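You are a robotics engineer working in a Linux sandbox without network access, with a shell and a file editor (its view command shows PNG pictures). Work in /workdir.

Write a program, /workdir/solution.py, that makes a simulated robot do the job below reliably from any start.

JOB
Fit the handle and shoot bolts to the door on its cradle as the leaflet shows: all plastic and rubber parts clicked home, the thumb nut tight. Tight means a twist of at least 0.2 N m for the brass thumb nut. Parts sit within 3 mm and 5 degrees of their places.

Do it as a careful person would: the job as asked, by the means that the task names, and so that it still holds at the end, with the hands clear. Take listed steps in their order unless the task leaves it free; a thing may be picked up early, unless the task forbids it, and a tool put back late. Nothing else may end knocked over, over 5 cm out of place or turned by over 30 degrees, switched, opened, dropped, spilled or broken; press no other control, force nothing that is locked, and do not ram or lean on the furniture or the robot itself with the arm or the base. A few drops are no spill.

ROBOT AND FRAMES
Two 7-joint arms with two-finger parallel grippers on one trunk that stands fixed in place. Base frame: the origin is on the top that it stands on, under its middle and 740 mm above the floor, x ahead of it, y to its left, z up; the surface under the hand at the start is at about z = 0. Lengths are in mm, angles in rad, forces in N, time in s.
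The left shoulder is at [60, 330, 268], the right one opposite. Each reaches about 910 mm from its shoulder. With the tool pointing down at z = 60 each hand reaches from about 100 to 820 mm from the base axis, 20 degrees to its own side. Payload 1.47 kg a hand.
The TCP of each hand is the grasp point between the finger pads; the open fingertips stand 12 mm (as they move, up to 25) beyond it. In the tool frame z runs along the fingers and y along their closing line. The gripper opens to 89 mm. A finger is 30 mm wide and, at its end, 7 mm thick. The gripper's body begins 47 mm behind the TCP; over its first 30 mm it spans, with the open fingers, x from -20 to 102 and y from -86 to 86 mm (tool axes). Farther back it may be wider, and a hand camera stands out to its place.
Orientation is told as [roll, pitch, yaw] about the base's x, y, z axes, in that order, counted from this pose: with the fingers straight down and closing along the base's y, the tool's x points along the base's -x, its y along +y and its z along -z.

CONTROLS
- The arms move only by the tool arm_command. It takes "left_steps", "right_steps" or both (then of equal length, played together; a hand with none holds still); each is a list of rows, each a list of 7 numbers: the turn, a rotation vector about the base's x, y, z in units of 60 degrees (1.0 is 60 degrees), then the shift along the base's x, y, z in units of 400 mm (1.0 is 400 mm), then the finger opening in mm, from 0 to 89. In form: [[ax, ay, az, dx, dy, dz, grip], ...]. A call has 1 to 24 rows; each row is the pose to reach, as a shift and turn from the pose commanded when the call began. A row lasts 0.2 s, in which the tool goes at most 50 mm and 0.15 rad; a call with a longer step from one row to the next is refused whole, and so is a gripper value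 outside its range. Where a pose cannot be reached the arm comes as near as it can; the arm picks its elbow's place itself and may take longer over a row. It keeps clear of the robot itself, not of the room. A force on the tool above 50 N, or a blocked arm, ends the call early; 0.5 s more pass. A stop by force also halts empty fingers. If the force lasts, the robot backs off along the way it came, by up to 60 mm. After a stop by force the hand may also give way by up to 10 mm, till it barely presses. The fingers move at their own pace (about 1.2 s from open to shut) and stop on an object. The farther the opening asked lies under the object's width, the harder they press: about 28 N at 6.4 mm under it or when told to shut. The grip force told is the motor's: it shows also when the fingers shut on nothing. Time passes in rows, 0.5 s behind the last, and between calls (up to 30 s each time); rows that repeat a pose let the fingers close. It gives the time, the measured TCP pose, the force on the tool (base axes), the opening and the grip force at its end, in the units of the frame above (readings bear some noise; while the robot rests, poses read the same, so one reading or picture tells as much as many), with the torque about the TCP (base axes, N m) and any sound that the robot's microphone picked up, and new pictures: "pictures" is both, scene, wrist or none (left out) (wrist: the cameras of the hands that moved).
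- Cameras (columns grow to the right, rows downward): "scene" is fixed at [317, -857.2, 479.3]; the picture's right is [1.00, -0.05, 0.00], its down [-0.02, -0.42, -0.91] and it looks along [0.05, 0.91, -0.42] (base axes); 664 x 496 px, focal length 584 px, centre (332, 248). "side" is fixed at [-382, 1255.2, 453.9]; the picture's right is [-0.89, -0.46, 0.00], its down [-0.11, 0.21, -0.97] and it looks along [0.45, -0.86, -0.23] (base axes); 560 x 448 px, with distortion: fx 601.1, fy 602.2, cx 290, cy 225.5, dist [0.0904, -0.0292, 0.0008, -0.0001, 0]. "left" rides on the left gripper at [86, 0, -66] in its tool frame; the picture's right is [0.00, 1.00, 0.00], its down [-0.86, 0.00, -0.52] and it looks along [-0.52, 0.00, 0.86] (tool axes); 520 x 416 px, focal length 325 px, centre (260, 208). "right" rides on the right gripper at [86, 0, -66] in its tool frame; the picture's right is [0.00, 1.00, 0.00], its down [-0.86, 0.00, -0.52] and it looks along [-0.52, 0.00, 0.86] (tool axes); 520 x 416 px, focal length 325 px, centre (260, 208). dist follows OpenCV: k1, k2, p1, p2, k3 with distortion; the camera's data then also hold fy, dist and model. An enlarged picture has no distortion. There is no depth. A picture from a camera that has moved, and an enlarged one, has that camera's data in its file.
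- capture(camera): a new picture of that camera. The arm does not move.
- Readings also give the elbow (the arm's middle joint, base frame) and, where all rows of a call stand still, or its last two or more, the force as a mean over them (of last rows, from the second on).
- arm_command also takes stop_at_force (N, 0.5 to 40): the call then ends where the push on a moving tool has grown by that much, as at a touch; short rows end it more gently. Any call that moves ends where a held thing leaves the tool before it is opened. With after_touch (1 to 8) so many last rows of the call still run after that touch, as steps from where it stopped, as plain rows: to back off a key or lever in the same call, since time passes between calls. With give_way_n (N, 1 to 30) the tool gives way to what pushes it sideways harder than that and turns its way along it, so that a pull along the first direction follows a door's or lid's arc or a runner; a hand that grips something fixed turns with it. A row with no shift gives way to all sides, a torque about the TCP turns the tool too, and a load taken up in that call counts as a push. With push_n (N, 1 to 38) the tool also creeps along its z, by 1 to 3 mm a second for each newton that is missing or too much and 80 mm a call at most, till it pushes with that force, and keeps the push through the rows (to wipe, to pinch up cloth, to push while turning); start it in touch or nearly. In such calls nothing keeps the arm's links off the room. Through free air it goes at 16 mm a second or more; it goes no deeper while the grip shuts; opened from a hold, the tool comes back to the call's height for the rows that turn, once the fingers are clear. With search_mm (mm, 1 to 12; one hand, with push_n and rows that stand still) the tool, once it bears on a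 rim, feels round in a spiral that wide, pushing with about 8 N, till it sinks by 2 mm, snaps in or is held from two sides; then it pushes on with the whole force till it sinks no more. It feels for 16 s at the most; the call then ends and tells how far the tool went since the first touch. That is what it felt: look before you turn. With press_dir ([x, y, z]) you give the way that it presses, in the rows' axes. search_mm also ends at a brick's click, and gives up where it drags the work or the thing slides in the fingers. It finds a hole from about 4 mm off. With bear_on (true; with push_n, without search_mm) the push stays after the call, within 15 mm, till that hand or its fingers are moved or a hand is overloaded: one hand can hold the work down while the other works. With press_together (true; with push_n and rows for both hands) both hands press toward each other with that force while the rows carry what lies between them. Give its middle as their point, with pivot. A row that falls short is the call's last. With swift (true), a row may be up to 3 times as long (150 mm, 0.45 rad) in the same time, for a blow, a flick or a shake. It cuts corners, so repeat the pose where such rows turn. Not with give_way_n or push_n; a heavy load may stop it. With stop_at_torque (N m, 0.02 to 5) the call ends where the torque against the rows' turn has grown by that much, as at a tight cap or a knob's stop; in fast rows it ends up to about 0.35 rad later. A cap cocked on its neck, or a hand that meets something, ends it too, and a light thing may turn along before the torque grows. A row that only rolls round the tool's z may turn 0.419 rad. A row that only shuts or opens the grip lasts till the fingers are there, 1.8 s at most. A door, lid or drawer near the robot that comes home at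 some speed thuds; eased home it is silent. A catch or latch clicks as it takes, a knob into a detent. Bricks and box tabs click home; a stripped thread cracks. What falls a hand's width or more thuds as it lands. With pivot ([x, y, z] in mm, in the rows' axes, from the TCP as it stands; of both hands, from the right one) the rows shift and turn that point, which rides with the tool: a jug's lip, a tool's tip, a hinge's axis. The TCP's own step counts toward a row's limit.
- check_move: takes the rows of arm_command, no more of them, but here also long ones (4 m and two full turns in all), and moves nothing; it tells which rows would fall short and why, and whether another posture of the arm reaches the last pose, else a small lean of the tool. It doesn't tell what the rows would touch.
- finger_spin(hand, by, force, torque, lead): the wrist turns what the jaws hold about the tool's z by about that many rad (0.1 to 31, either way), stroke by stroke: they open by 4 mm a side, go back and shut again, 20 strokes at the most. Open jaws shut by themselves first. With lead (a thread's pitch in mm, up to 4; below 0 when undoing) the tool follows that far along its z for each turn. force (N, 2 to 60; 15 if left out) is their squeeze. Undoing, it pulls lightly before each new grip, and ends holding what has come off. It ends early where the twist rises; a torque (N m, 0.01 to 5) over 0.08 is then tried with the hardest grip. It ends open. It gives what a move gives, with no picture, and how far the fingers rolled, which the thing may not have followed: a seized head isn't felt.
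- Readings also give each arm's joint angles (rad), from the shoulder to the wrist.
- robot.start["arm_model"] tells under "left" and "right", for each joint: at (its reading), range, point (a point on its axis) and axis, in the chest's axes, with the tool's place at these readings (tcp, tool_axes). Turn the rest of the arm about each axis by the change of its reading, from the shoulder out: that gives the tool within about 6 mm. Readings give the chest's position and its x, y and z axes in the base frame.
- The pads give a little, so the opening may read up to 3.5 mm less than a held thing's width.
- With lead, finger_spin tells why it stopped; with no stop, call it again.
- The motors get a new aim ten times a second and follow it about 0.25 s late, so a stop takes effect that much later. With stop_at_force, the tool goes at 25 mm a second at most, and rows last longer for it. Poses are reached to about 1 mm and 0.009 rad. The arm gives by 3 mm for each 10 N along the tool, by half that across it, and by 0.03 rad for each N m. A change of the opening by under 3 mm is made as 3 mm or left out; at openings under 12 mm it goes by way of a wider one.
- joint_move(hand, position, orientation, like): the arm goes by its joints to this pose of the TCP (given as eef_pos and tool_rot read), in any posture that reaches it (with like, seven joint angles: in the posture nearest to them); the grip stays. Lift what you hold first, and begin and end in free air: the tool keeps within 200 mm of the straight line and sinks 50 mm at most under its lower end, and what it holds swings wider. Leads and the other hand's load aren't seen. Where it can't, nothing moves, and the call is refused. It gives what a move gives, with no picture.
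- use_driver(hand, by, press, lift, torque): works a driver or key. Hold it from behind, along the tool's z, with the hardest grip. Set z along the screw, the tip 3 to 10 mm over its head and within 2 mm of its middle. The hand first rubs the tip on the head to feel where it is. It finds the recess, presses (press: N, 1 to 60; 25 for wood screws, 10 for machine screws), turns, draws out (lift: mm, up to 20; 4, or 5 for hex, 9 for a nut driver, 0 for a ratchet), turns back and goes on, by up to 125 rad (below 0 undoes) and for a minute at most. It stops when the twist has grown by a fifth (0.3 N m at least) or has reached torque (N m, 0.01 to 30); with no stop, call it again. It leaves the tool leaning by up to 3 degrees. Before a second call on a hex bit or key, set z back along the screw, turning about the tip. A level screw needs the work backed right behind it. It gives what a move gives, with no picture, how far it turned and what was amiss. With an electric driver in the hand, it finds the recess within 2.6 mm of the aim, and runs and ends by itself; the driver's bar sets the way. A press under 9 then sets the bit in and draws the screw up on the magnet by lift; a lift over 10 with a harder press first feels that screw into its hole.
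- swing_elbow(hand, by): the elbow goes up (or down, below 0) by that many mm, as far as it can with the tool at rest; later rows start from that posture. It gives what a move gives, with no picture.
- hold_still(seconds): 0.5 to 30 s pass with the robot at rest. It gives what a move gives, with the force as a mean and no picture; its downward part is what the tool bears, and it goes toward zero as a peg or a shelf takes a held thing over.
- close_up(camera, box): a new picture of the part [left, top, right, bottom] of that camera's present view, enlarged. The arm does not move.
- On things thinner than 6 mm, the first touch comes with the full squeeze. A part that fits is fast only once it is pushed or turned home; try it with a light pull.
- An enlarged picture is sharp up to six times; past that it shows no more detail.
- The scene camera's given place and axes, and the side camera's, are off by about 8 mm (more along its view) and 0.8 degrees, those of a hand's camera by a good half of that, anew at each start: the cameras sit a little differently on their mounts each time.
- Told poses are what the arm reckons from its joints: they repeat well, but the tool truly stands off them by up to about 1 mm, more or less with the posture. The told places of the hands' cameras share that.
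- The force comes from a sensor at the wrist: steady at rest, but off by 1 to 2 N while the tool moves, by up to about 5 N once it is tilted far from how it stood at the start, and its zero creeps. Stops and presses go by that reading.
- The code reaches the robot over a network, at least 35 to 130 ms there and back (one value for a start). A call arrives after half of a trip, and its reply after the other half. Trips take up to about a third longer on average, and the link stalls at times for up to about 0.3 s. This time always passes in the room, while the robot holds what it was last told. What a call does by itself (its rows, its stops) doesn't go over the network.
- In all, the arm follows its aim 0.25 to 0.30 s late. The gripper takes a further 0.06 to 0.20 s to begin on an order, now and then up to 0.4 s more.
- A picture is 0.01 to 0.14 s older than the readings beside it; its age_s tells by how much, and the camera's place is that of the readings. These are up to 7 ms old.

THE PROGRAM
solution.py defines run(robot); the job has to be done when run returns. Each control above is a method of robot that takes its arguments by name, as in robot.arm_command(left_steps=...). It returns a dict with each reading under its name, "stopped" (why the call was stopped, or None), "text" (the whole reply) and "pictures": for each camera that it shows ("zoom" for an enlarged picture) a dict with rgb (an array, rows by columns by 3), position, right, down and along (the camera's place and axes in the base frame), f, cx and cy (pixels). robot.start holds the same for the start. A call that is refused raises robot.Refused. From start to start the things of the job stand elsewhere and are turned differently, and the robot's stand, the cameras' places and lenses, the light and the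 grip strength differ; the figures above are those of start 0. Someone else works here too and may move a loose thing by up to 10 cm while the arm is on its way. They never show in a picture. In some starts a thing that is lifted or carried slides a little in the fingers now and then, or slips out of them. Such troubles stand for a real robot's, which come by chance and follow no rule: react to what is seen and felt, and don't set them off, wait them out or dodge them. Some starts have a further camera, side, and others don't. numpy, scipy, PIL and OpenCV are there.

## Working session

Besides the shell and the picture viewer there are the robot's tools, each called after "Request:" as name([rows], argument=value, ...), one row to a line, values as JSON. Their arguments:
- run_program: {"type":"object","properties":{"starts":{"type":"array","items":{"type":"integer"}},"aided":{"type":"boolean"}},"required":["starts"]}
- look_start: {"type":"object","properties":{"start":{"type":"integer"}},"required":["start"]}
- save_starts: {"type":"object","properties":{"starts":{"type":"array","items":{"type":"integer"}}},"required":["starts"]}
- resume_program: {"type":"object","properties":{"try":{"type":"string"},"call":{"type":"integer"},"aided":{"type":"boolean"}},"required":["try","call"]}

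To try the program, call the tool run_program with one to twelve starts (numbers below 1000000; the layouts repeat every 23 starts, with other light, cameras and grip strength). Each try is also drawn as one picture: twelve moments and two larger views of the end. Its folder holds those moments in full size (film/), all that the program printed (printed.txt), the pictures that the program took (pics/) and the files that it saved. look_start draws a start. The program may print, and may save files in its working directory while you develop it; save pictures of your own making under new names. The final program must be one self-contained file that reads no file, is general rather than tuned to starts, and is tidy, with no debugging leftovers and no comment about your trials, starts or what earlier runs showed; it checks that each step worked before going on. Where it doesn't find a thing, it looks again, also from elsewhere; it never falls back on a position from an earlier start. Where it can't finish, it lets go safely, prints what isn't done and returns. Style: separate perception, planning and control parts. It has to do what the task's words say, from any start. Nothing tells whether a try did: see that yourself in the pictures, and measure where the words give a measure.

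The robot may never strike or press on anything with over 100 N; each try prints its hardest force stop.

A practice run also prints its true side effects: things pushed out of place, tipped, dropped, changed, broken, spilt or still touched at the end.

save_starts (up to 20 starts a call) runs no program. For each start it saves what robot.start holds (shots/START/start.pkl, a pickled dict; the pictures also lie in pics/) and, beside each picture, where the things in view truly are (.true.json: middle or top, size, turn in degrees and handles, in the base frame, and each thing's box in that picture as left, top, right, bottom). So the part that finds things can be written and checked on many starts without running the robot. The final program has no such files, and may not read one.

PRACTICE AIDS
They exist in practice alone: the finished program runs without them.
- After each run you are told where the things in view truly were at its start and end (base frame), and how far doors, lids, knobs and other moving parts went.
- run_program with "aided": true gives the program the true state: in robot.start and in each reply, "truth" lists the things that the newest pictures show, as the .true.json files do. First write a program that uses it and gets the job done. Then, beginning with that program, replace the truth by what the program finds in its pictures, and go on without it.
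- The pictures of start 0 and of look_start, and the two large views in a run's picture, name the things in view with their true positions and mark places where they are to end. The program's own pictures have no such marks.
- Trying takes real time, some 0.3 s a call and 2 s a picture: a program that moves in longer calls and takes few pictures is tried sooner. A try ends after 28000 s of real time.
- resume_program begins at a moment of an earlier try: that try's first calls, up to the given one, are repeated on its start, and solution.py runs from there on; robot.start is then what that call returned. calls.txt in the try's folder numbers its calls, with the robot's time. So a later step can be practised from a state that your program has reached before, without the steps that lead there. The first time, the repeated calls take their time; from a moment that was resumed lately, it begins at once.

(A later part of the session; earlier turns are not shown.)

```bash
cd /workdir && cat src/30_fit.py && cat src/60_control.py
```

```text
# ======================================================================================
# Perception
# ======================================================================================

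class View:
    """A picture with its camera's pose, and the bodies of the hand that stand in its way."""

    def __init__(self, picture, camera, correction=np.eye(4), gain=1.0, blockers=None):
        self.camera, self.raw = camera, picture["rgb"]
        axes = np.c_[picture["right"], picture["down"], picture["along"]]
        self.told = pose(Rotation.from_matrix(axes).as_matrix(), picture["position"])
        self.f, self.centre = picture["f"], np.array([picture["cx"], picture["cy"]]) - 0.5
        self.size = np.array(self.raw.shape[1::-1])
        self.blockers = blockers or Solids()
        self.adjust(correction, gain)

    def adjust(self, correction, gain):
        """Makes up for how the camera sits on its mount, and for its brightness and colour cast."""
        self.pose, self.rgb = self.told @ correction, (self.raw * gain).astype(np.float32)
        self._blurred, self._fields = {}, {}

    @property
    def eye(self):
        return self.pose[:3, 3]

    def project(self, points):
        local = (points - self.eye) @ self.pose[:3, :3]
        return self.centre + self.f * local[..., :2] / np.maximum(local[..., 2:], 1e-3)

    def rays(self, pixels):
        flat = (np.atleast_2d(pixels) - self.centre) / self.f
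        return unit(np.c_[flat, np.ones(len(flat))] @ self.pose[:3, :3].T)

    def on_level(self, pixels, z):
        rays = self.rays(pixels)
        return self.eye + rays * (z - self.eye[2]) / np.minimum(rays[:, 2:], -0.05)

    def covers(self, points, border=3):
        pixels = self.project(points)
        return ((pixels > border) & (pixels < self.size - 1 - border)).all(axis=-1)

    def pixel_size(self, point):
        return max(float((point - self.eye) @ self.pose[:3, 2]), 1.0) / self.f

    def colours(self, points, blur=0.8):
        """The colours at these points in space, from a picture smoothed over so many pixels."""
        level = int(np.clip(round(2 * np.log2(blur / 0.8)), 0, 7))
        if level not in self._blurred:
            self._blurred[level] = cv2.GaussianBlur(self.rgb, (0, 0), 0.8 * 2 ** (level / 2))
        pixels = self.project(points).astype(np.float32).reshape(len(points), -1, 2)
        values = cv2.remap(self._blurred[level], pixels, None, cv2.INTER_LINEAR, borderMode=cv2.BORDER_REPLICATE)
        return values.reshape(*points.shape[:-1], 3)

    def shrunk(self, scale):
        """The picture at a smaller scale, and where the hand leaves it free."""
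        size = np.maximum(np.round(self.size * scale).astype(int), 8)
        small = cv2.resize(self.rgb, size, interpolation=cv2.INTER_AREA)
        free = np.ones(small.shape[:2], np.uint8)
        for _, corners in self.blockers.bodies:
            cv2.fillConvexPoly(free, cv2.convexHull(self.project_shrunk(corners, small)), 0)
        return small, cv2.erode(free, np.ones((5, 5)))

    def project_shrunk(self, points, small):
        """The whole pixels at which points show in a shrunk picture."""
        pixels = (self.project(points) + 0.5) * small.shape[1::-1] / self.size - 0.5
        return np.round(np.clip(pixels, -1e4, 1e4)).astype(np.int32)

    def edge_field(self, scale):
        """For each pixel of the shrunk picture, the edge there as a vector at twice its angle."""
        scale = min(1.12 ** round(np.log(scale) / np.log(1.12)), 1.0)
        if scale not in self._fields:
            small, free = self.shrunk(scale)
            small = cv2.GaussianBlur(small, (0, 0), 0.7)
            slope = cv2.Sobel(small, -1, 1, 0) + 1j * cv2.Sobel(small, -1, 0, 1)
            field = np.square(slope).sum(axis=2) / np.square(8 * (small.mean(axis=2) + 50))
            field *= free / (np.abs(field) + 0.04 ** 2)
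            self._fields[scale] = np.dstack([field.real, field.imag]).astype(np.float32)
        return self._fields[scale]


Fit = namedtuple("Fit", "pose score seen")
Fit.__doc__ = "A pose, the share of the edges in sight that the pictures confirm, and their count."


def edges_in_sight(shape, T, view, others=None):
    """Edge points of a shape at pose T that a view should show, with their tangents."""
    eye = apply(inverse(T), view.eye)
    points, tangents = shape.edges(eye)
    shown = ~shape.solids.hide(points, eye, -0.12)
    points, tangents = apply(T, points[shown]), tangents[shown] @ T[:3, :3].T
    shown = view.covers(points) & (np.abs((tangents * unit(points - view.eye)).sum(axis=1)) < 0.96)
    points, tangents = points[shown], tangents[shown]
    shown = ~view.blockers.hide(points, view.eye, 0.4)
    if others is not None:
        shown &= ~others.hide(points, view.eye, -0.2)
    return points[shown], tangents[shown]


def find_edges(view, points, tangents, reach):
    """Looks across each edge point, within a reach, for the likeliest step in colour.

    Returns the directions looked in, the offsets found and how clear each step is (0 to 1).
    """
    pixel = view.pixel_size(points.mean(axis=0))
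    pitch = max(reach / 8, 0.6 * pixel)
    half = max(int(round(reach / pitch)), 2) + 2
    offsets = np.arange(-half, half + 1) * pitch
    across = unit(np.cross(tangents, points - view.eye))
    along = np.array([-1.0, 0.0, 1.0]) * max(1.3 * pixel, 0.3)
    grid = (points[:, None, None] + offsets[None, :, None, None] * across[:, None, None]
            + along[None, None, :, None] * tangents[:, None, None])
    blur = max(0.8, 0.8 * pitch / pixel)
    colours = view.colours(grid, blur)
    profile = colours.mean(axis=2)
    slope = np.linalg.norm(profile[:, 2:] - profile[:, :-2], axis=2) / (2 * pitch / pixel)
    drift = np.linalg.norm(colours[:, 1:-1, 2] - colours[:, 1:-1, 0], axis=2) / (2 * along[2] / pixel)
    slope = np.maximum(slope - drift, 0) * np.hypot(blur, 1.0) / (profile[:, 1:-1].mean(axis=2) + 50)
    peak = (slope[:, 1:-1] >= slope[:, :-2]) & (slope[:, 1:-1] > slope[:, 2:])
    clarity = slope[:, 1:-1] ** 2 / (slope[:, 1:-1] ** 2 + 0.045 ** 2)
    merit = peak * clarity * slope[:, 1:-1] ** 0.3 * np.exp(-(offsets[2:-2] / offsets[-3]) ** 2)
    rows, best = np.arange(len(points)), merit.argmax(axis=1)
    before, top, after = (slope[rows, best + k] for k in range(3))
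    between = np.clip(0.5 * (before - after) / np.minimum(before - 2 * top + after, -1e-9), -0.5, 0.5)
    return across, offsets[2:-2][best] + between * pitch, (peak * clarity)[rows, best]


def fit(shape, T, views, slack, reaches=(3.0, 1.5, 0.8, 0.4), others=None, frame=None):
    """Moves a shape from pose T till its edges lie on those in the pictures.

    slack tells how far the pose may be off T: three turns, then three shifts, about and along
    the axes of a frame (if left out, those of the base frame, laid through the shape's origin).
    """
    start = frame = pose(position=T[:3, 3]) if frame is None else frame
    basis = np.kron(np.eye(2), start[:3, :3])
    prior = basis @ np.diag(1 / np.square(slack)) @ basis.T
    within, score, seen = inverse(frame) @ T, 0.0, 0
    for reach in np.repeat(reaches, 2):
        found = []
        for view in views:
            points, tangents = edges_in_sight(shape, T, view, others)
            if len(points):
                floor = max(0.12, 0.6 * view.pixel_size(T[:3, 3]))
                found.append((points, *find_edges(view, points, tangents, reach), np.full(len(points), floor)))
        if sum(len(f[0]) for f in found) < 8:
            return Fit(T, 0.0, 0)
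        points, across, offsets, clarity, floor = (np.concatenate(column) for column in zip(*found))
        jacobian = np.c_[np.cross(points - frame[:3, 3], across), across]
        drift, step = difference(frame, start), np.zeros(6)
        for share in (1.0, 0.6, 0.4, 0.3):
            scale = np.maximum(share * reach, floor)
            weights = clarity / (1 + ((offsets - jacobian @ step) / scale) ** 2) ** 2 / (2 * scale) ** 2
            weights *= min(1.0, 60 / len(points))  # the errors along an edge don't average out
            step = np.linalg.solve(jacobian.T @ (weights[:, None] * jacobian) + prior,
                                   jacobian.T @ (weights * offsets) - prior @ drift)
        frame = moved(frame, step)
        T = frame @ within
        misses = (offsets - jacobian @ step) / np.maximum(2 * floor, 0.35)
        score, seen = float(np.mean(clarity * np.exp(-misses ** 2))), len(points)
    return Fit(T, score, seen)


def grid(centre, half_x, half_y, cell):
    """Level points around a centre."""
    xs, ys = (np.arange(-round(half / cell), round(half / cell) + 1) * cell for half in (half_x, half_y))
    return np.stack(np.meshgrid(xs, ys, [0.0]), axis=-1).reshape(-1, 3) + centre


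def search(shape, guesses, view, shifts, cell, count):
    """Tries a shape at each guessed pose with each shift; gives the poses that match a view best."""
    field = view.edge_field(view.pixel_size(guesses[0][:3, 3] + shifts.mean(axis=0)) / cell)
    scale = np.array(field.shape[1::-1]) / view.size
    lens = np.c_[np.r_[np.diag(view.f * scale), [(0, 0)]], np.r_[(view.centre + 0.5) * scale - 0.5, 1]]
    lens = lens @ view.pose[:3, :3].T
    batches = np.array_split((shifts @ lens.T).astype(np.float32), len(shifts) // 600 + 1)
    matches = []
    for T in guesses:
        eye = apply(inverse(T), view.eye)
        points, tangents = shape.edges(eye)
        chosen = np.linspace(0, len(points) - 1, min(len(points), 200)).astype(int)
        chosen = chosen[~shape.solids.hide(points[chosen], eye, -0.12)]
        if not len(chosen):  # the camera would be inside the shape
            continue
        points, tangents = apply(T, points[chosen]), tangents[chosen] @ T[:3, :3].T
        along = (view.project(points + tangents) - view.project(points)) @ (1, 1j)
        weights = -along ** 2 / (np.abs(along) + 1e-6) / np.abs(along).sum()
        weights = np.c_[weights.real, weights.imag].ravel().astype(np.float32)
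        seen, scores = (lens @ (points - view.eye).T).astype(np.float32), []
        for batch in batches:
            u, v, w = (seen[k] + batch[:, k:k + 1] for k in range(3))
            scores.append(cv2.remap(field, u / w, v / w, cv2.INTER_NEAREST).reshape(len(batch), -1) @ weights)
        scores = np.concatenate(scores)
        for _ in range(min(count, 3)):
            best = scores.argmax()
            matches.append((scores[best], shifted(T, shifts[best])))
            good = np.flatnonzero(scores > 0.3 * scores[best])
            scores[good[np.abs(shifts[good] - shifts[best]).max(axis=1) < 8 * cell]] = -1
    corners, distinct = shape.solids.corners[::5], []
    for score, T in sorted(matches, key=lambda match: -match[0]):
        if score < 0 or len(distinct) == count:
            break
        if all(np.abs(apply(T, corners) - apply(other, corners)).max() > 5 * cell for other in distinct):
            distinct.append(T)
    return distinct


def mount_from(sightings):
    """How a camera truly sits on its hand, from (view, pose) sightings of a thing flat on the bench.

    Gives the thing's pose as well, and by how many mm the sightings disagree.
    """
    def misfits(p):
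        correction, thing = pose(turn(p[:3]), p[3:6]), at(p[6], p[7], 0, p[8])
        errors = [difference(view.told @ correction @ inverse(view.pose) @ T, thing) for view, T in sightings]
        return np.r_[np.ravel(np.array(errors) / (0.004, 0.004, 0.002, 0.5, 0.5, 0.7)), p[:3] / 0.01, p[3:6] / 8]

    T = sightings[0][1]
    solution = least_squares(misfits, np.r_[np.zeros(6), T[:2, 3], yaw_of(T)], loss="soft_l1", x_scale="jac")
    p, spread = solution.x, np.abs(solution.fun[:-6].reshape(-1, 6)[:, 3:]).max() * 0.6
    return pose(turn(p[:3]), p[3:6]), at(*p[6:8], 0, p[8]), spread


def mount_correction(sightings):
    """The same from sightings of the door, which is fitted anew in each view from where they all put it."""
    views = [view for view, _ in sightings]
    for reaches in ((3, 1.5, 0.8), *[(2, 1, 0.6)] * 3):
        correction, door, _ = mount_from(sightings)
        for view in views:
            view.pose = view.told @ correction
        fits = [fit(DOOR, door, [view], (0.006, 0.006, 0.006, 1.5, 1.5, 1.5), reaches) for view in views]
        sightings = [(view, found.pose) for view, found in zip(views, fits)]
    correction, door, spread = mount_from(sightings)
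    return correction, door, spread if sorted(found.score for found in fits)[-3] > 0.42 else np.inf


# ======================================================================================
# Control
# ======================================================================================

class Trouble(Exception):
    """A step did not go as planned."""


class Rig:
    """The robot, with its newest readings."""

    def __init__(self, robot):
        self.robot, self.readings = robot, robot.start
        self.hands = [Hand(self, side, name) for side, name in enumerate(("left", "right"))]
        self.clicks = self.pops = 0  # the clicks that were heard and have held, and those that came undone
        self.loss = {}  # where the hands stood when a held thing fell

    def call(self, control, **arguments):
        try:
            self.readings = getattr(self.robot, control)(**arguments)
        except self.robot.Refused as refusal:
            raise Trouble(f"{control} was refused: {refusal}") from None
        heard = str(self.readings.get("heard"))
        self.clicks += heard.count("snap") + heard.count("click") - heard.count("pop")
        self.pops += heard.count("pop")
        if "left the tool" in str(self.readings["stopped"]):
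            self.loss = {hand: hand.pose for hand in self.hands}
        return self.readings

    def play(self, paths, **options):
        """Runs rows that take each hand through its poses; tells why they were stopped."""
        steps = {hand.name + "_steps": hand.rows(path) for hand, path in paths.items()}
        reply = self.call("arm_command", **steps, **options)
        short = {what: why for what, why in reply.items() if "out of reach" in what}
        for hand, path in paths.items():
            if any(hand.name in what for what in short) and distance(hand.pose, path[-1]) > 8:
                hand.beyond.append(path[-1])
        return reply["stopped"] or next(iter(short.values()), None)

    def move(self, targets, stride=45.0, rest=0, **options):
        """Takes hands straight to their targets, by so many mm a row, and rests for some rows."""
        steps = {hand: difference(target, hand.pose) for hand, target in targets.items()}
        count = int(np.ceil(max(max(np.linalg.norm(s[:3]) / 0.14, np.linalg.norm(s[3:]) / stride, 1)
                                for s in steps.values())))
        calls = int(np.ceil(count / (24 - rest)))
        count = int(np.ceil(count / calls))
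        shares = np.minimum(np.arange(1, count + rest + 1) / count, 1) / calls
        for _ in range(calls):
            paths = {hand: [moved(hand.pose, step * share) for share in shares] for hand, step in steps.items()}
            stopped = self.play(paths, **options)
            if stopped:
                return stopped
        return None


class Hand:
    """One arm with its gripper and its camera."""

    def __init__(self, rig, side, name):
        self.rig, self.side, self.name = rig, side, name
        start = rig.readings
        chest = pose(np.array(start["chest axes"]).T, start["chest position"])
        self.kinematics = Kinematics(start["arm_model"][name], chest)
        self.opening = min(self.gap, 89.0)
        self.lens = View(start["pictures"][name], name)
        self.mount = inverse(self.pose) @ self.lens.told
        self.correction, self.gain = np.eye(4), np.clip(75 / self.lens.rgb.mean(), 1, 4)
        self.parked = False
        self.tare = 0.0  # the upward force last read in free air
        self.beyond = []  # poses that the arm would not go to

    def _reading(self, key):
        return self.rig.readings[f"{self.name}_{key}"]

    @property
    def pose(self):
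        return pose(Rotation.from_euler("xyz", self._reading("tool_rot")).as_matrix() @ TOOL_DOWN,
                    self._reading("eef_pos"))

    @property
    def joints(self):
        return np.array(self._reading("joint angles"))

    @property
    def gap(self):
        return self._reading("finger_gap")

    @property
    def force(self):
        return np.array(self._reading("force"))

    @property
    def twist(self):
        return float(self.pose[:3, 2] @ self._reading("wrist_torque"))

    def holds(self, width):
        return max(width - 6, 1.5) < self.gap < width + 2.5

    def rows(self, path):
        scale = np.repeat([PI / 3, 400.0], 3)
        return [[*map(float, difference(T, self.pose) / scale), float(self.opening)] for T in path]

    def move(self, target, **options):
        return self.rig.move({self: target}, **options)

    def reach(self, target, **options):
        """A straight move that has to arrive, or else is taken back."""
        start = self.pose
        if distance(start, target) > 1.5:
            stopped = self.move(target, **options)
            if distance(self.pose, target) > (3 if stopped else 8):
                self.move(start, stride=30)
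                raise Trouble(f"the {self.name} hand did not get there: {stopped}")

    def rise(self, height):
        """Goes straight up, and on where only a change of its load has stopped it."""
        top = shifted(self.pose, height * Z)
        if "left the tool" in (self.move(top, stride=30) or ""):
            self.move(top, stride=30)

    def jaws(self, opening):
        if abs(opening - self.opening) > 2:
            self.opening = opening
            self.rig.play({self: [self.pose]})

    def bear_down(self, rows, **options):
        """Pushes straight down for some rows."""
        return self.rig.play({self: [self.pose] * rows}, press_dir=[0, 0, -1], **options)

    def change_push(self, newtons):
        """Presses down so much harder, or less, making up for how the arm yields: upward and outward."""
        outward = unit((self.pose[:3, 3] - self.kinematics.shoulder) * (1, 1, 0))
        self.move(shifted(self.pose, -newtons * (0.25 * outward + 0.5 * Z)), stride=7 if newtons < 0 else 2)

    def _swing(self, target, joints):
        orientation = Rotation.from_matrix(target[:3, :3] @ TOOL_DOWN).as_euler("xyz")
        stopped = self.rig.call("joint_move", hand=self.name, position=target[:3, 3].tolist(),
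                                orientation=orientation.tolist(), like=joints.tolist())["stopped"]
        if stopped:
            raise Trouble(f"the {self.name} arm was stopped: {stopped}")

    def lead(self, tools):
        """Takes the tool through a line of poses that lie close together."""
        path = [self.pose]
        for T in tools:
            step = difference(T, path[-1])
            count = int(max(np.linalg.norm(step[:3]) / 0.12, np.linalg.norm(step[3:]) / 40)) + 1
            path += [moved(path[-1], step * (k + 1) / count) for k in range(count)]
        for k in range(1, len(path), 18):
            rows = path[k:k + 18]
            stopped = self.rig.play({self: rows})
            if distance(self.pose, rows[-1]) > 5:
                reached = int(np.argmin([distance(self.pose, T) for T in path]))
                for T in path[max(reached - 4, 0):max(reached, 1)][::-1]:
                    self.move(T)
                raise Trouble(f"the {self.name} arm was stopped: {stopped}")

    def follow(self, outward, joints, inward):
        """Takes a planned way. Where the arm won't go by its joints, the tool is led along the same path."""
        self.parked = False
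        for T in outward:
            self.reach(T)
        tools = [*self.kinematics.chain(joints)[0][:-1], inward[0]]
        span = np.abs(joints[-1] - joints[0])
        ends = np.linspace(0, len(joints) - 1, int(max(span[0] / 1.1, span[4] / 1.6)) + 2).round().astype(int)
        for first, last in zip(ends, ends[1:]):
            try:
                self._swing(tools[last], joints[last])
            except Trouble:
                if distance(self.pose, tools[first]) > 20:
                    raise
                self.lead(tools[first + 1:last + 1])
        for T in inward:
            self.reach(T)
        self.tare = self.force[2]

    def _close_up(self, corner, size):
        box = [*map(float, corner), *map(float, np.minimum(corner + size, self.lens.size))]
        return self.rig.robot.close_up(camera=self.name, box=box)["pictures"]["zoom"]

    def _view(self, picture):
        return View(picture, self.name, self.correction, self.gain, finger_solids(self.gap).placed(self.pose))

    def look(self, point, width):
        """An enlarged view that shows so many mm around a point."""
        self.lens.pose = self.pose @ self.mount @ self.correction
        size = self.lens.size * np.clip(width / self.lens.pixel_size(point) / self.lens.size[1], 1 / 6, 1)
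        corner = np.clip(self.lens.project(point) - size / 2, 0, self.lens.size - size)
        return self._view(self._close_up(corner, size))

    def overview(self):
        """The camera's whole view, put together from four enlarged tiles of matched brightness."""
        size = self.lens.size / 2
        pictures = [self._close_up(size * corner, size) for corner in ((0, 0), (1, 0), (0, 1), (1, 1))]
        a, b, c, d = (picture["rgb"].astype(np.float32) + 1 for picture in pictures)
        b *= np.median(a[:, -1] / b[:, 0], axis=0)
        c *= np.median(a[-1] / c[0], axis=0)
        d *= np.median(b[-1] / d[0], axis=0)
        return self._view(dict(pictures[0], rgb=np.vstack([np.hstack([a, b]), np.hstack([c, d])])))
```

```bash
cd /workdir && cat src/45_planner.py
```

```text
class Relief:
    """The height of the things over a stretch of the bench, with the things swollen by three margins."""

    def __init__(self, solids, low, high, cell, margins):
        self.low, self.cell = np.array(low, float), cell
        heights = np.zeros(np.ceil((high - self.low) / cell).astype(int), np.float32)
        for planes, corners in solids.bodies:
            first = np.maximum((corners.min(axis=0)[:2] - margins[0] - self.low) // cell, 0).astype(int)
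            last = np.minimum((corners.max(axis=0)[:2] + margins[0] - self.low) // cell + 2, heights.shape).astype(int)
            if np.all(last > first):
                x, y = np.mgrid[first[0]:last[0], first[1]:last[1]] * cell + self.low[:, None, None]
                patch = heights[first[0]:last[0], first[1]:last[1]]
                np.maximum(patch, body_top(planes, x, y, margins[0]), out=patch)
        sizes = [2 * round((margin - margins[0]) / cell) + 1 for margin in margins]
        self.heights = np.dstack([cv2.dilate(heights, cv2.getStructuringElement(cv2.MORPH_ELLIPSE, (size, size)))
                                  for size in sizes])

    def room(self, points):
        """For each row of points, how far the lowest stays above the things, at each margin."""
        points = points.astype(np.float32)
        rows, columns = ((points[..., k] - np.float32(self.low[k])) / np.float32(self.cell) for k in (0, 1))
        heights = cv2.remap(self.heights, columns, rows, cv2.INTER_NEAREST)
        return np.stack([(points[..., 2] - heights[..., k]).min(axis=1) for k in range(3)], axis=1)

    def room_at(self, tools, probes):
        """The same for probe points that ride with each of some tool poses."""
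        probes = np.c_[probes, np.ones(len(probes))].T.astype(np.float32)
        batches = np.array_split(np.asarray(tools, np.float32)[:, :3], len(tools) // 300 + 1)
        return np.vstack([self.room((batch.reshape(-1, 4) @ probes).reshape(len(batch), 3, -1).swapaxes(1, 2))
                          for batch in batches])


@functools.lru_cache(None)
def probes_of(gap, sweep):
    """Probe points on the fingers, and on the rest of the hand."""
    boxes = finger_boxes(gap, sweep)
    return box_probes(boxes[:8], 3.4), box_probes(boxes[8:] + HAND_BOXES, 15.0)


Holds = namedtuple("Holds", "poses widths costs leaders")
Holds.__doc__ = "Tool poses in a part's frame; leaders names for each a hold that is turned the same way."
Berth = namedtuple("Berth", "pose release care anchor perch", defaults=[0.0])
Berth.__doc__ = """A place for a part: how far above it the fingers may let go, the cost of a leaning tool,
the thing with the hole or pin that takes the part, if any, and how high the part rests till it is made fast."""
Options = namedtuple("Options", "keys tools parts joints costs")
Options.__doc__ = "The holds that work at a berth; a key numbers the hand and the hold."
Grip = namedtuple("Grip", "hand tool part width opening room berth")
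Grip.__doc__ = "Poses of the tool and of the part, the part's width, the opening and the room under the fingers."


HEADROOM = 55.0  # how far above its work a hand comes and goes
TILTS = np.radians([a + b for a in range(0, 360, 90) for b in (0, 10, 18, 25, 35, 45, 55, 65, 72, 80)])


@functools.lru_cache(None)
def holds_of(kind):
    """All the ways in which the pads can cover enough of a pinch of this kind of part."""
    body = np.vstack([kind.shape.points, kind.shape.solids.corners])
    offsets = np.array([(across, 0, depth) for across in range(-12, 13, 2) for depth in range(-4, 9)])
    poses, widths, costs, leaders = [], [], [], []
    for pinch in kind.pinches:
        side, tip, endwise = np.cross(pinch.up, pinch.axis), fingertip(pinch.width), pinch.axis is Z
        face = np.array([a * pinch.half_length * side + b * pinch.half_height * pinch.up
                         for a in np.linspace(-1, 1, 9) for b in np.linspace(-1, 1, 13)])
        tilts = [0.0] if endwise and not kind.folds else TILTS
        for tilt, flip in itertools.product(tilts, (1, -1) if kind.folds == 1 or endwise else (1,)):
            z = -np.cos(tilt) * pinch.up - np.sin(tilt) * side
            R = np.c_[np.cross(flip * pinch.axis, z), flip * pinch.axis, z]
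            pads, rest = (points @ R - offsets[:, None] for points in (face, body - pinch.middle))
            # the pads end a little short of the fingertips
            cover = (np.abs(pads[..., 0]) < 14.5) * np.clip(-pads[..., 2] / 2.5 - 0.3, 0, 1)
            share = cover.mean(axis=1) * (cover.max(axis=1) > 0.85)
            in_way = (np.abs(rest[..., 1]) > pinch.width / 2 + 0.3) & (np.abs(rest[..., 0]) < 17) & (rest[..., 2] < 1)
            enough = share > (0.7 if endwise else 0.2)
            if kind in THIN_KINDS and tilt % PI == 0:  # upright fingers can go on down to the ground
                enough |= (offsets[:, 2] >= 0) & (np.abs(offsets[:, 0]) <= 8)
            good = np.flatnonzero(enough & ~(in_way | (rest[..., 2] < -55)).any(axis=1))
            if len(good):
                leaders += [len(poses) + len(good) // 2] * len(good)
            for k in good:
                poses.append(pose(R, pinch.middle + R @ (offsets[k] - tip * Z)))
                hidden = max(-inverse(poses[-1])[0, 3] - 25, 0)  # the seat should lie on the camera's side
                widths.append(pinch.width)
                costs.append(4 * (1 - share[k]) ** 2 + 0.04 * abs(offsets[k, 0]) + 0.04 * abs(offsets[k, 2] - 4)
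                             + 0.3 * hidden + pinch.cost)
    return Holds(*map(np.array, (poses, widths, costs, leaders)))


def alike(poses, T, span, turned):
    """Which of some poses lie within so many mm and rad of another."""
    near = np.linalg.norm(poses[:, :3, 3] - T[:3, 3], axis=1) < span
    return near & ((poses[:, :3, :3] * T[:3, :3]).sum(axis=(1, 2)) > 1 + 2 * np.cos(turned))


def tool_down(position, yaw, pitch=0.0):
    return pose(turn(yaw * Z) @ turn(pitch * Y) @ TOOL_DOWN, position)


class Planner:
    """Plans for the bench as it is known now, leaving out the things that are being worked on."""

    REGRIP = 4.0  # the cost of setting a part down on its way

    def __init__(self, bench, hands, without=(), failed=(), foreseen=None):
        self.bench, self.hands, self.failed = bench, hands, failed
        self.solids = bench.solids(without) + (foreseen or Solids())
        self.coarse = Relief(self.solids + TRUNK_PLATE, (-200, -1300), (950, 1300), 4.0, (6, 12, 22))
        self._fine = {}

    def fine(self, tools):
        """A fine relief of the stretch around some tool poses."""
        places = np.asarray(tools)[:, :2, 3]
        middle = 20 * np.round(np.median(places, axis=0) / 20)
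        half = max(90, 30 * np.ceil((np.abs(places - middle).max() + 45) / 30))
        if (*middle, half) not in self._fine:
            self._fine[(*middle, half)] = Relief(self.solids, middle - half, middle + half, 0.5, (0.7, 2, 4.5))
        return self._fine[(*middle, half)]

    def postures(self, hand, tools):
        """Joint angles for tool poses, with a cost that is infinite where the arm can't go or rise from."""
        joints, room = hand.kinematics.solve(tools)
        spare, rows = hand.kinematics.spare(joints), room > 0
        if rows.any():
            raised, room_above = hand.kinematics.solve(at(z=HEADROOM) @ tools[rows])
            room[rows] = np.minimum(room[rows], room_above + 0.02)
            spare[rows] = np.minimum(spare[rows], hand.kinematics.spare(raised))
        clear = self.coarse.room(hand.kinematics.forearm(joints))[:, 0] > 0
        cost = 8 * np.maximum(0.3 - room, 0) + np.maximum(70 - spare, 0) ** 2 / 1000 + 0.5 * hand.parked
        cost += 5.0 * sum(alike(tools, tool, 70, 0.5) for failed_hand, tool in self.failed if failed_hand is hand)
        for tool in hand.beyond:
            clear &= ~alike(tools, tool, 25, 0.25)
        return joints, np.where((room > 0.04) & clear & (spare > 0), cost, np.inf)

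    def crowding(self, tools, width, sweep):
        """The cost of how near the hand comes to other things at each pose; infinite where it would touch."""
        fingers, body = probes_of(width, sweep)
        room = self.fine(tools).room_at(tools, fingers)
        costs = 1.2 * np.maximum(1.5 - room[:, 0], 0) + (room[:, 1:] < 0.3) @ (2.0, 0.7)
        costs[room[:, 0] < 0.3] = np.inf
        free = np.isfinite(costs)
        if free.any():
            room = self.coarse.room_at(tools[free], body)
            costs[free] += np.where(room[:, 0] > 3, (room[:, 1:] < (6, 12)) @ (1.5, 0.4), np.inf)
        return costs

    def options(self, kind, holds, berth, placing):
        """The holds that work for picking a part from a berth, or for placing it there."""
        parts = np.array([berth.pose @ face @ twin for face in kind.faces for twin in kind.twins])
        parts[:, 2, 3] += placing * berth.release
        leaders, group = np.unique(holds.leaders, return_inverse=True)
        led = parts[:, None] @ holds.poses[leaders]
        lean, slope = np.arccos(np.clip(-led[..., 2, 2], -1, 1)), np.abs(led[..., 2, 1])
        usable = (lean < 1.16) & (slope < (0.15 if placing else 0.6))
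        joints, reach = np.zeros((2, *usable.shape, 7)), np.full((2, *usable.shape), np.inf)
        for side, hand in enumerate(self.hands if usable.any() else ()):
            joints[side][usable], reach[side][usable] = self.postures(hand, led[usable])
        reach += (berth.care if placing else 1.5) * lean ** 2 + 6 * slope + 0.5 * np.maximum(-led[..., 2, 0], 0)
        reach += 0.3 * berth.release * (placing and berth.anchor is None)
        variant, hold = np.nonzero(np.isfinite(reach).any(axis=0)[:, group])
        tools, costs = parts[variant] @ holds.poses[hold], np.zeros(len(hold))
        for width in np.unique(holds.widths[hold]):
            rows = holds.widths[hold] == width
            costs[rows] = self.crowding(tools[rows], width, 5 if placing else 7)
        costs = costs + reach[:, variant, group[hold]]
        side, row = np.nonzero(np.isfinite(costs))
        return Options(side * len(holds.poses) + hold[row], tools[row], parts[variant[row]],
                       joints[side, variant[row], group[hold[row]]], costs[side, row])

    def picks(self, kind, T):
        """The holds that work for picking a part that lies at a pose."""
        return self.options(kind, holds_of(kind), Berth(T, 0, 0, None), False)

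    def _grip(self, holds, options, row, berth, sweeps):
        side, hold = divmod(options.keys[row], len(holds.poses))
        tool, width = options.tools[row], holds.widths[hold]
        rooms = [self.fine([tool]).room_at([tool], probes_of(width, sweep)[0])[0] for sweep in sweeps]
        sweep = max([s for s, room in zip(sweeps, rooms) if room[1] > 0.3], default=sweeps[0])
        return Grip(self.hands[side], tool, options.parts[row], width, width + sweep, rooms[0][0], berth)

    def route(self, part, goals, stops=()):
        """The first pick and placement on the cheapest way of a part to one of the goals, by way of any stops.

        Gives its cost too, which is infinite where there is no way.
        """
        kind, holds, here = part.kind, holds_of(part.kind), Berth(part.pose, 0, 0, None)
        styles = np.tile(holds.costs, 2)

        def cheapest(options):
            costs = np.full(len(styles), np.inf)
            np.minimum.at(costs, options.keys, options.costs)
            return costs

        pick = self.picks(kind, part.pose)
        if not len(pick.keys):
            return np.inf, None, None
        berths = [*goals, *stops]
        places = [self.options(kind, holds, berth, True) for berth in berths]
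        arrivals = np.array([cheapest(place) for place in places])
        departures = [cheapest(self.picks(kind, kind.settled(stop.pose))) + styles + self.REGRIP for stop in stops]
        onward = np.r_[np.zeros(len(goals)), np.full(len(stops), np.inf)]
        for _ in range(3):
            remainder = (arrivals + onward[:, None]).min(axis=0)
            onward[len(goals):] = [(departure + remainder).min() for departure in departures]
        totals = arrivals + onward[:, None] + cheapest(pick) + styles
        best = (np.inf, None, None, None)
        for index, key in zip(*np.unravel_index(np.argsort(totals, axis=None)[:200], totals.shape)):
            if totals[index, key] >= best[0]:
                break
            place, hand = places[index], self.hands[key // len(holds.poses)]
            first, second = np.flatnonzero(pick.keys == key), np.flatnonzero(place.keys == key)
            travel = (np.abs(pick.joints[first] - hand.joints).max(axis=1)[:, None]
                      + np.abs(pick.joints[first, None] - place.joints[second]).max(axis=2))
            costs = pick.costs[first, None] + place.costs[second] + 0.15 * travel + onward[index] + styles[key]
            a, b = np.unravel_index(costs.argmin(), costs.shape)
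            best = min(best, (costs[a, b], index, first[a], second[b]), key=lambda choice: choice[0])
        cost, index, first, second = best
        if index is None:
            return np.inf, None, None
        return (cost, self._grip(holds, pick, first, here, (7, 11, 16)),
                self._grip(holds, places[index], second, berths[index], (5, 9)))

    def journey(self, part, seats=()):
        """The route to the first of some seats, with as few stops tried as will do; without seats, to a free spot.

        At a stop the part stands on the board, lies in its usual way, drops into it, lies as now, or on its side.
        """
        if not seats:
            route = self.route(part, self.spots(part))
            return route if route[0] < 12 else self.route(part, self.spots(part) + self.spots(part, part.pose))
        goals, stops = seats[:1], seats[1:] + self.stands(part.kind)
        route = self.route(part, goals, stops)
        for limit, rests in ((17, [None]), (17, part.kind.leans), (28, [part.pose]), (45, part.kind.rests[1:2])):
            if route[0] > limit and rests:
                stops = stops + [spot for rest in rests for spot in self.spots(part, rest)]
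                route = self.route(part, goals, stops)
        return route

    def placement(self, hand, kind, held, width, berths):
        """The best way to place a part as the hand now holds it, or None."""
        holds = Holds(np.array([inverse(held)]), np.array([width]), np.zeros(1), np.zeros(1, int))
        choices = []
        for berth in berths:
            options = self.options(kind, holds, berth, True)
            costs = options.costs + 0.3 * np.abs(options.joints - hand.joints).max(axis=1, initial=0)
            choices += [(costs[row], options, row, berth) for row in np.flatnonzero(options.keys == hand.side)]
        if not choices:
            return None
        return self._grip(holds, *min(choices, key=lambda choice: choice[0])[1:], (5, 9))

    def stands(self, kind):
        """The free places on the kit board where a part can stand upright."""
        places = {GUIDE: GUIDE_STANDS, BUFFER: BUFFER_STANDS}.get(kind, [])
        poses = [self.bench.board.pose @ at(x, y, BOARD_TOP) for x, y in places]
        free = [T for T in poses if self.coarse.room_at([T], kind.shape.points * (1, 1, 0))[0, 1] > -1]
        return [Berth(T, 4.0, 2.0, self.bench.board) for T in free]

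    def spots(self, part, rest=None, releases=(1.0, 6.0)):
        """Berths on free stretches of the bench, near a part and where both arms reach.

        The part lies there in its usual way, or tilted as in a given pose.
        """
        kind, near = part.kind, part.middle
        rest = kind.rests[0] if rest is None else kind.grounded(rest[:3, :3])
        heights = self.coarse.heights[..., 0]
        rows, columns = np.mgrid[:heights.shape[0]:3, :heights.shape[1]:3].reshape(2, -1)
        points = np.c_[self.coarse.low + self.coarse.cell * np.c_[rows, columns], heights[rows, columns]]
        ahead, aside, _ = (points - self.bench.cradle.pose[:3, 3]).T
        inside = (points[:, 0] > 110) & (ahead < 345) & (aside > -510) & (aside < 400)
        free = np.full(len(points), -kind.radius)
        for level in (0, BOARD_TOP):
            bare = (np.abs(heights - level) < 0.5).astype(np.uint8)
            free += cv2.distanceTransform(bare, cv2.DIST_L2, 5)[rows, columns] * self.coarse.cell
        points, free = points[inside & (free > 12)], free[inside & (free > 12)]
        if not len(points):
            return []
        reaches = np.array([np.linalg.norm((points - hand.kinematics.shoulder)[:, :2], axis=1) for hand in self.hands])
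        strain = np.maximum(np.abs(reaches - 430) - 130, 0) / 25
        costs = np.maximum(70 - free, 0) / 8 + 2 * (points[:, 2] > 0) + np.linalg.norm(points - near, axis=1) / 300
        chosen = {int(np.argmin(costs + share)) for share in (strain.min(axis=0), strain.max(axis=0))}
        return [Berth(shifted(T, points[k]), release, 1.5, None)
                for k in chosen for release in releases for T in kind.spun(rest, PI / 3)]

    def placement_aside(self, hand, part, held, width):
        """The same on a free stretch of the bench: lying in its usual way if it can, else as it is held."""
        for rest in (None, tool_down((0, 0, 0), 0) @ held, hand.pose @ held):
            grip = self.placement(hand, part.kind, held, width, self.spots(part, rest, (1, 5, 10, 18)))
            if grip:
                return grip
        return None

    @staticmethod
    def _pushers(part, frame, dragging):
        """Poses of shut fingers just behind, or on top of, a part that is to go along a frame's x, and their costs."""
        corners = apply(inverse(frame) @ part.pose, part.shape.solids.corners)
        (rear, _, low), high = corners.min(axis=0), corners[:, 2].max()
        top = corners[corners[:, 2] > high - 0.8]
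        tools, costs = [], []
        for yaw, pitch, roll in itertools.product(range(4), (0, 0.35, -0.35, 0.7, -0.7), np.arange(-3, 4) * 0.22):
            R = turn(roll * X) @ turn(pitch * Y) @ turn(yaw * PI / 2 * Z) @ TOOL_DOWN
            fingers = probes_of(0.0, 0.0)[0] @ R.T
            lowest, places = fingers[:, 2].min(), []
            if dragging:
                tip = fingers[fingers[:, 2] < lowest + 0.8].mean(axis=0)
                for aside in 0.35 * np.ptp(top, axis=0) * np.array([0 * X, X, -X, Y, -Y]):
                    place = top.mean(axis=0) + aside - tip
                    places.append((np.r_[place[:2], high + 1.2 - lowest], 0.2 * np.linalg.norm(aside)))
            else:
                for z, aside in itertools.product((low + 2, (low + high) / 2 - 1), (0, -4, 4)):
                    tips = fingers[fingers[:, 2] - lowest < max(high - z, 1)]
                    places.append(((rear - 3 - tips[:, 0].max(), aside - tips[:, 1].mean(), z - lowest),
                                   0.2 * abs(aside) + (yaw % 2 == 0) + 0.2 * (z - low)))
            tools += [frame @ pose(R, place) for place, _ in places]
            costs += [3 * pitch ** 2 + 4 * roll ** 2 + cost for _, cost in places]
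        return np.array(tools), np.array(costs)

    def _pushes(self, part, dragging):
        """The free pushes of a part: each with its shift, the fingers' first poses and their costs."""
        middle, body = part.middle, apply(part.pose, np.vstack([part.shape.solids.corners, part.shape.points[::3]]))
        span, floor = part.kind.radius + 190, body[:, 2].min()
        around, crowded = (Relief(solids, middle[:2] - span, middle[:2] + span, 1.0, (0.7, 2, 4.5))
                           for solids in (self.solids, self.solids + part.solids))
        core, near = middle + 0.7 * (body - middle), self.solids.near(middle, span)
        core[:, 2] = (core[:, 2] if part.kind in THIN_KINDS else floor) + 2.5
        fingers, palm = probes_of(0.0, 0.0)
        headings, axis = np.arange(24) * PI / 12, part.pose[:3, 2]
        if dragging and not part.kind.folds and abs(axis[2]) < 0.5:  # dragged across its axis, it would only roll
            headings = np.arctan2(axis[1], axis[0]) + np.array([0, PI])
        elif part.kind is BOLT:
            headings = yaw_of(part.pose) + np.arange(4) * PI / 2
        for heading in headings:
            frame = at(*middle[:2], 0, heading)
            tools, costs = self._pushers(part, frame, dragging)
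            for length in range(0, 131, 10):
                shift = length * frame[:3, 0]
                room = (around if length else crowded).room_at(pose(position=shift) @ tools, fingers)
                tools, costs = tools[room[:, 0] > 0.3], (costs + 0.3 * (room[:, 1] < 0.3))[room[:, 0] > 0.3]
                if len(tools):
                    clear = self.coarse.room_at(pose(position=shift) @ tools, palm)[:, 0] > 3
                    best = np.argsort(costs[clear])[:240]
                    tools, costs = tools[clear][best], costs[clear][best]
                blocked = near.clearance(core + shift).min() < 0 or near.level_under(core + shift).max() < floor - 2.5
                if not len(tools) or (length and blocked):
                    break
                if length in (20, 40, 60, 90, 130):
                    yield shift, tools[:120], costs[:120]

    def _shoves(self, part, dragging):
        """Some pushes or drags that the arms can do, each with a cost that tells how well the part then lies."""
        corners, pushes, choices = apply(part.pose, part.shape.solids.corners), [], []
        for shift, tools, costs in self._pushes(part, dragging):
            gap = min(self.solids.clearance(corners + shift + 3 * Z).min(), 45)
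            cost = 0.05 * np.linalg.norm(shift) - 0.1 * gap + 0.1 * max(110 - (part.middle + shift)[0], 0)
            pushes.append((shift, tools, costs + cost))
        for shift, tools, costs in sorted(pushes, key=lambda push: push[2].min()):
            totals = np.array([costs + sum(self.postures(hand, pose(position=end) @ tools)[1] for end in (0, shift))
                               for hand in self.hands])
            side, row = np.unravel_index(totals.argmin(), totals.shape)
            if np.isfinite(totals[side, row]):
                picks = self.picks(part.kind, shifted(part.pose, shift))
                cost = totals[side, row] + picks.costs.min(initial=20) - np.log1p(len(picks.keys)) + 4 * dragging
                choices.append((cost, self.hands[side], tools[row], shift, dragging))
            if len(choices) >= 12 and min(choice[0] for choice in choices) < 3 + 4 * dragging or len(choices) >= 40:
                break
        return choices

    def shove(self, part):
        """The best way to move a part with shut fingers to where it can be taken, or None.

        Gives the hand, its first pose, its shift, and whether it drags the part by its top rather than pushing it.
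        """
        choices = self._shoves(part, False)
        if min((choice[0] for choice in choices), default=np.inf) > 6:
            choices += self._shoves(part, True)
        return min(choices, key=lambda choice: choice[0])[1:] if choices else None

    def touch(self, point, gap, sweep, leans):
        """The best hand and pose for bringing the fingertips, at a gap, down on a point; or None."""
        tools, costs = [], []
        for yaw, lean in itertools.product(np.arange(24) * PI / 12, leans):
            for across in [12 * np.sign(lean)] if lean else (0, -4, 4) if len(leans) > 1 else (0,):
                tools.append(tool_down(point, yaw, lean) @ at(across, 0, -fingertip(gap)))
                costs.append(30 * lean ** 2 + 0.1 * abs(across))
        tools = np.array(tools)
        return self._best(self.hands, tools, costs + self.crowding(tools, gap, sweep))

    def _best(self, hands, tools, costs):
        choices = []
        for hand in hands:
            joints, reach = self.postures(hand, tools)
            totals = costs + reach + 0.3 * np.abs(joints - hand.joints).max(axis=1)
            choices.append((totals.min(), hand, tools[totals.argmin()]))
        cost, hand, tool = min(choices, key=lambda choice: choice[0])
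        return (hand, tool) if np.isfinite(cost) else None

    def viewpoint(self, hands, point, reach, pitch, radius=0.0, unlike=(), heading=None):
        """The best hand and pose for seeing a point from so far off, from another side than some views."""
        targets = point + radius * np.array([X, -X, Y, -Y, 0 * Z]) + 3 * Z
        others = (self.solids + TRUNK_PLATE).near(point, reach)
        tools, costs = [], []
        for yaw, lean, scale in itertools.product(np.arange(24) * PI / 12, (0.55, 0.25, -0.05, -0.35), (1, 1.3)):
            camera = tool_down((0, 0, 0), yaw, lean) @ hands[0].mount
            eye = point - scale * reach * camera[:3, 2]
            tools.append(tool_down(eye - camera[:3, 3], yaw, lean))
            same = sum(max(0.6 - angle(eye - point, view.eye - point), 0) for view in unlike)
            hidden = others.hide(targets, eye).mean() if radius else 0
            astray = 0 if heading is None else abs(wrap(yaw - heading))
            costs.append(3 * abs(lean - pitch) + 5 * (scale - 1) + 12 * same + 6 * hidden + 1.2 * astray)
        tools = np.array(tools)
        room = self.coarse.room_at(tools, self._outline(89.0))[:, 2]
        return self._best(hands, tools, np.where(room > 25, costs, np.inf))

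    def parking(self, hand):
        """A pose out of the other arm's way."""
        place = (170, 2.5 * hand.kinematics.shoulder[1], 330)
        tools = np.array([tool_down(place, yaw) for yaw in np.arange(24) * PI / 12])
        return self._best([hand], tools, 0.0)[1]

    @staticmethod
    def _outline(gap):
        return box_probes(finger_boxes(gap) + HAND_BOXES, 25.0)

    def way(self, hand, target, load=np.zeros((0, 3))):
        """A free way to a pose: straight moves out, joint angles across, and straight moves in."""
        probes = np.vstack([self._outline(hand.gap), load])
        tight = hand.kinematics.spare([hand.joints, hand.kinematics.solve(target)[0][0]]).min(initial=0) - 3

        def gates(T):
            """Poses to swing from or to: their cost, the corner on the way, the pose, its joints and the room."""
            outward = (T[:3, 3] - hand.kinematics.shoulder) * (1, 1, 0)
            easier = unit(outward) * np.clip(400 - np.linalg.norm(outward), -180, 120)
            legs = [[shifted(T, lift * Z + share * step) for share in np.linspace(0, 1, 8)]
                    for lift in (0, 30, 65, 110, 170, 250) for step in (0 * X, 110 * X, easier)]
            legs += [[shifted(T, share * (easier + lift * Z)) for share in np.linspace(0, 1, 8)] for lift in (70, 150)]
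            ends = np.array([leg[k] for leg in legs for k in (0, -1)])
            joints, reach = hand.kinematics.solve(ends)
            reach[hand.kinematics.spare(joints) < tight] = -1
            for tool in hand.beyond:
                reach[alike(ends, tool, 25, 0.25) & ~alike(ends, T, 1, 0.1)] = -1
            rooms = [self.coarse.room_at(leg, probes)[:, 0].min() + 10 if distance(leg[0], leg[-1]) else np.inf
                     for leg in legs]
            return [(distance(T, leg[0]) + 1.5 * distance(leg[0], leg[-1]), leg[0], leg[-1], q, room)
                    for leg, q, r, room in zip(legs, joints[1::2], np.minimum(reach[::2], reach[1::2]), rooms)
                    if r > 0 or distance(T, leg[-1]) < 1]

        choices = []
        outs = [gate if gate[0] else (*gate[:3], hand.joints, gate[4]) for gate in gates(hand.pose)]
        for out, into in sorted(itertools.product(outs, gates(target)), key=lambda pair: pair[0][0] + pair[1][0]):
            joints = np.linspace(out[3], into[3], int(np.abs(into[3] - out[3]).max() / 0.06) + 2)
            tools = hand.kinematics.chain(joints)[0]
            swing = self.coarse.room_at(tools, probes)[:, 1:].mean(axis=1).min()
            least = min(out[4], into[4], swing, self.coarse.room(hand.kinematics.forearm(joints))[:, 0].min() + 18,
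                        hand.kinematics.spare(joints).min() - tight + 15,
                        hand.kinematics.spare_for_load([out[1], *tools, into[1]], load) + 10)
            choices.append((least, (out[1:3], joints, (into[2], into[1], target))))
            if least >= 18:
                break
        least, way = max(choices, key=lambda choice: choice[0])
        return way if least > 10 else None

    def door_grips(self, poses):
        """Tool poses in the door's frame for carrying it by opposite places of its wall, one for each hand.

        They have to work at each of some poses of the door, the first of which is its present one.
        """
        places = [((x, 179.15), 0.0, abs(x) / 30) for x in (0, -25, 25)]
        places += [((x, y), PI / 2, 1.0) for x in (-64.15, 64.15) for y in (140, 120)]
        turns, choices = list(itertools.product((0, PI), np.radians(range(-30, 31, 10)))), []
        for (x, y), yaw, cost in places:
            grips = {}
            for hand, side in zip(self.hands, (1, -1)):
                holds = np.array([tool_down((side * x, side * y, 5 + 14 * abs(np.sin(lean))), yaw + flip, lean)
                                  @ at(z=-fingertip(2)) for flip, lean in turns])
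                costs = 6 * np.square(turns)[:, 1] + sum(self.crowding(T @ holds, 2.0, 16) for T in poses)
                costs += np.where(np.abs(holds[:, :3, 1] @ poses[0][2, :3]) < 0.35, 0, np.inf)
                raised, reach = self.postures(hand, shifted(poses[0], 110 * Z) @ holds)
                for T in poses[:2]:
                    joints, further = self.postures(hand, T @ holds)
                    reach = reach + np.where(np.abs(joints - raised).max(axis=1) < 2.5, further, np.inf)
                grips[hand], cost = holds[(costs + reach).argmin()], cost + (costs + reach).min()
            choices.append((cost, grips))
        cost, grips = min(choices, key=lambda choice: choice[0])
        return grips if np.isfinite(cost) else None
```

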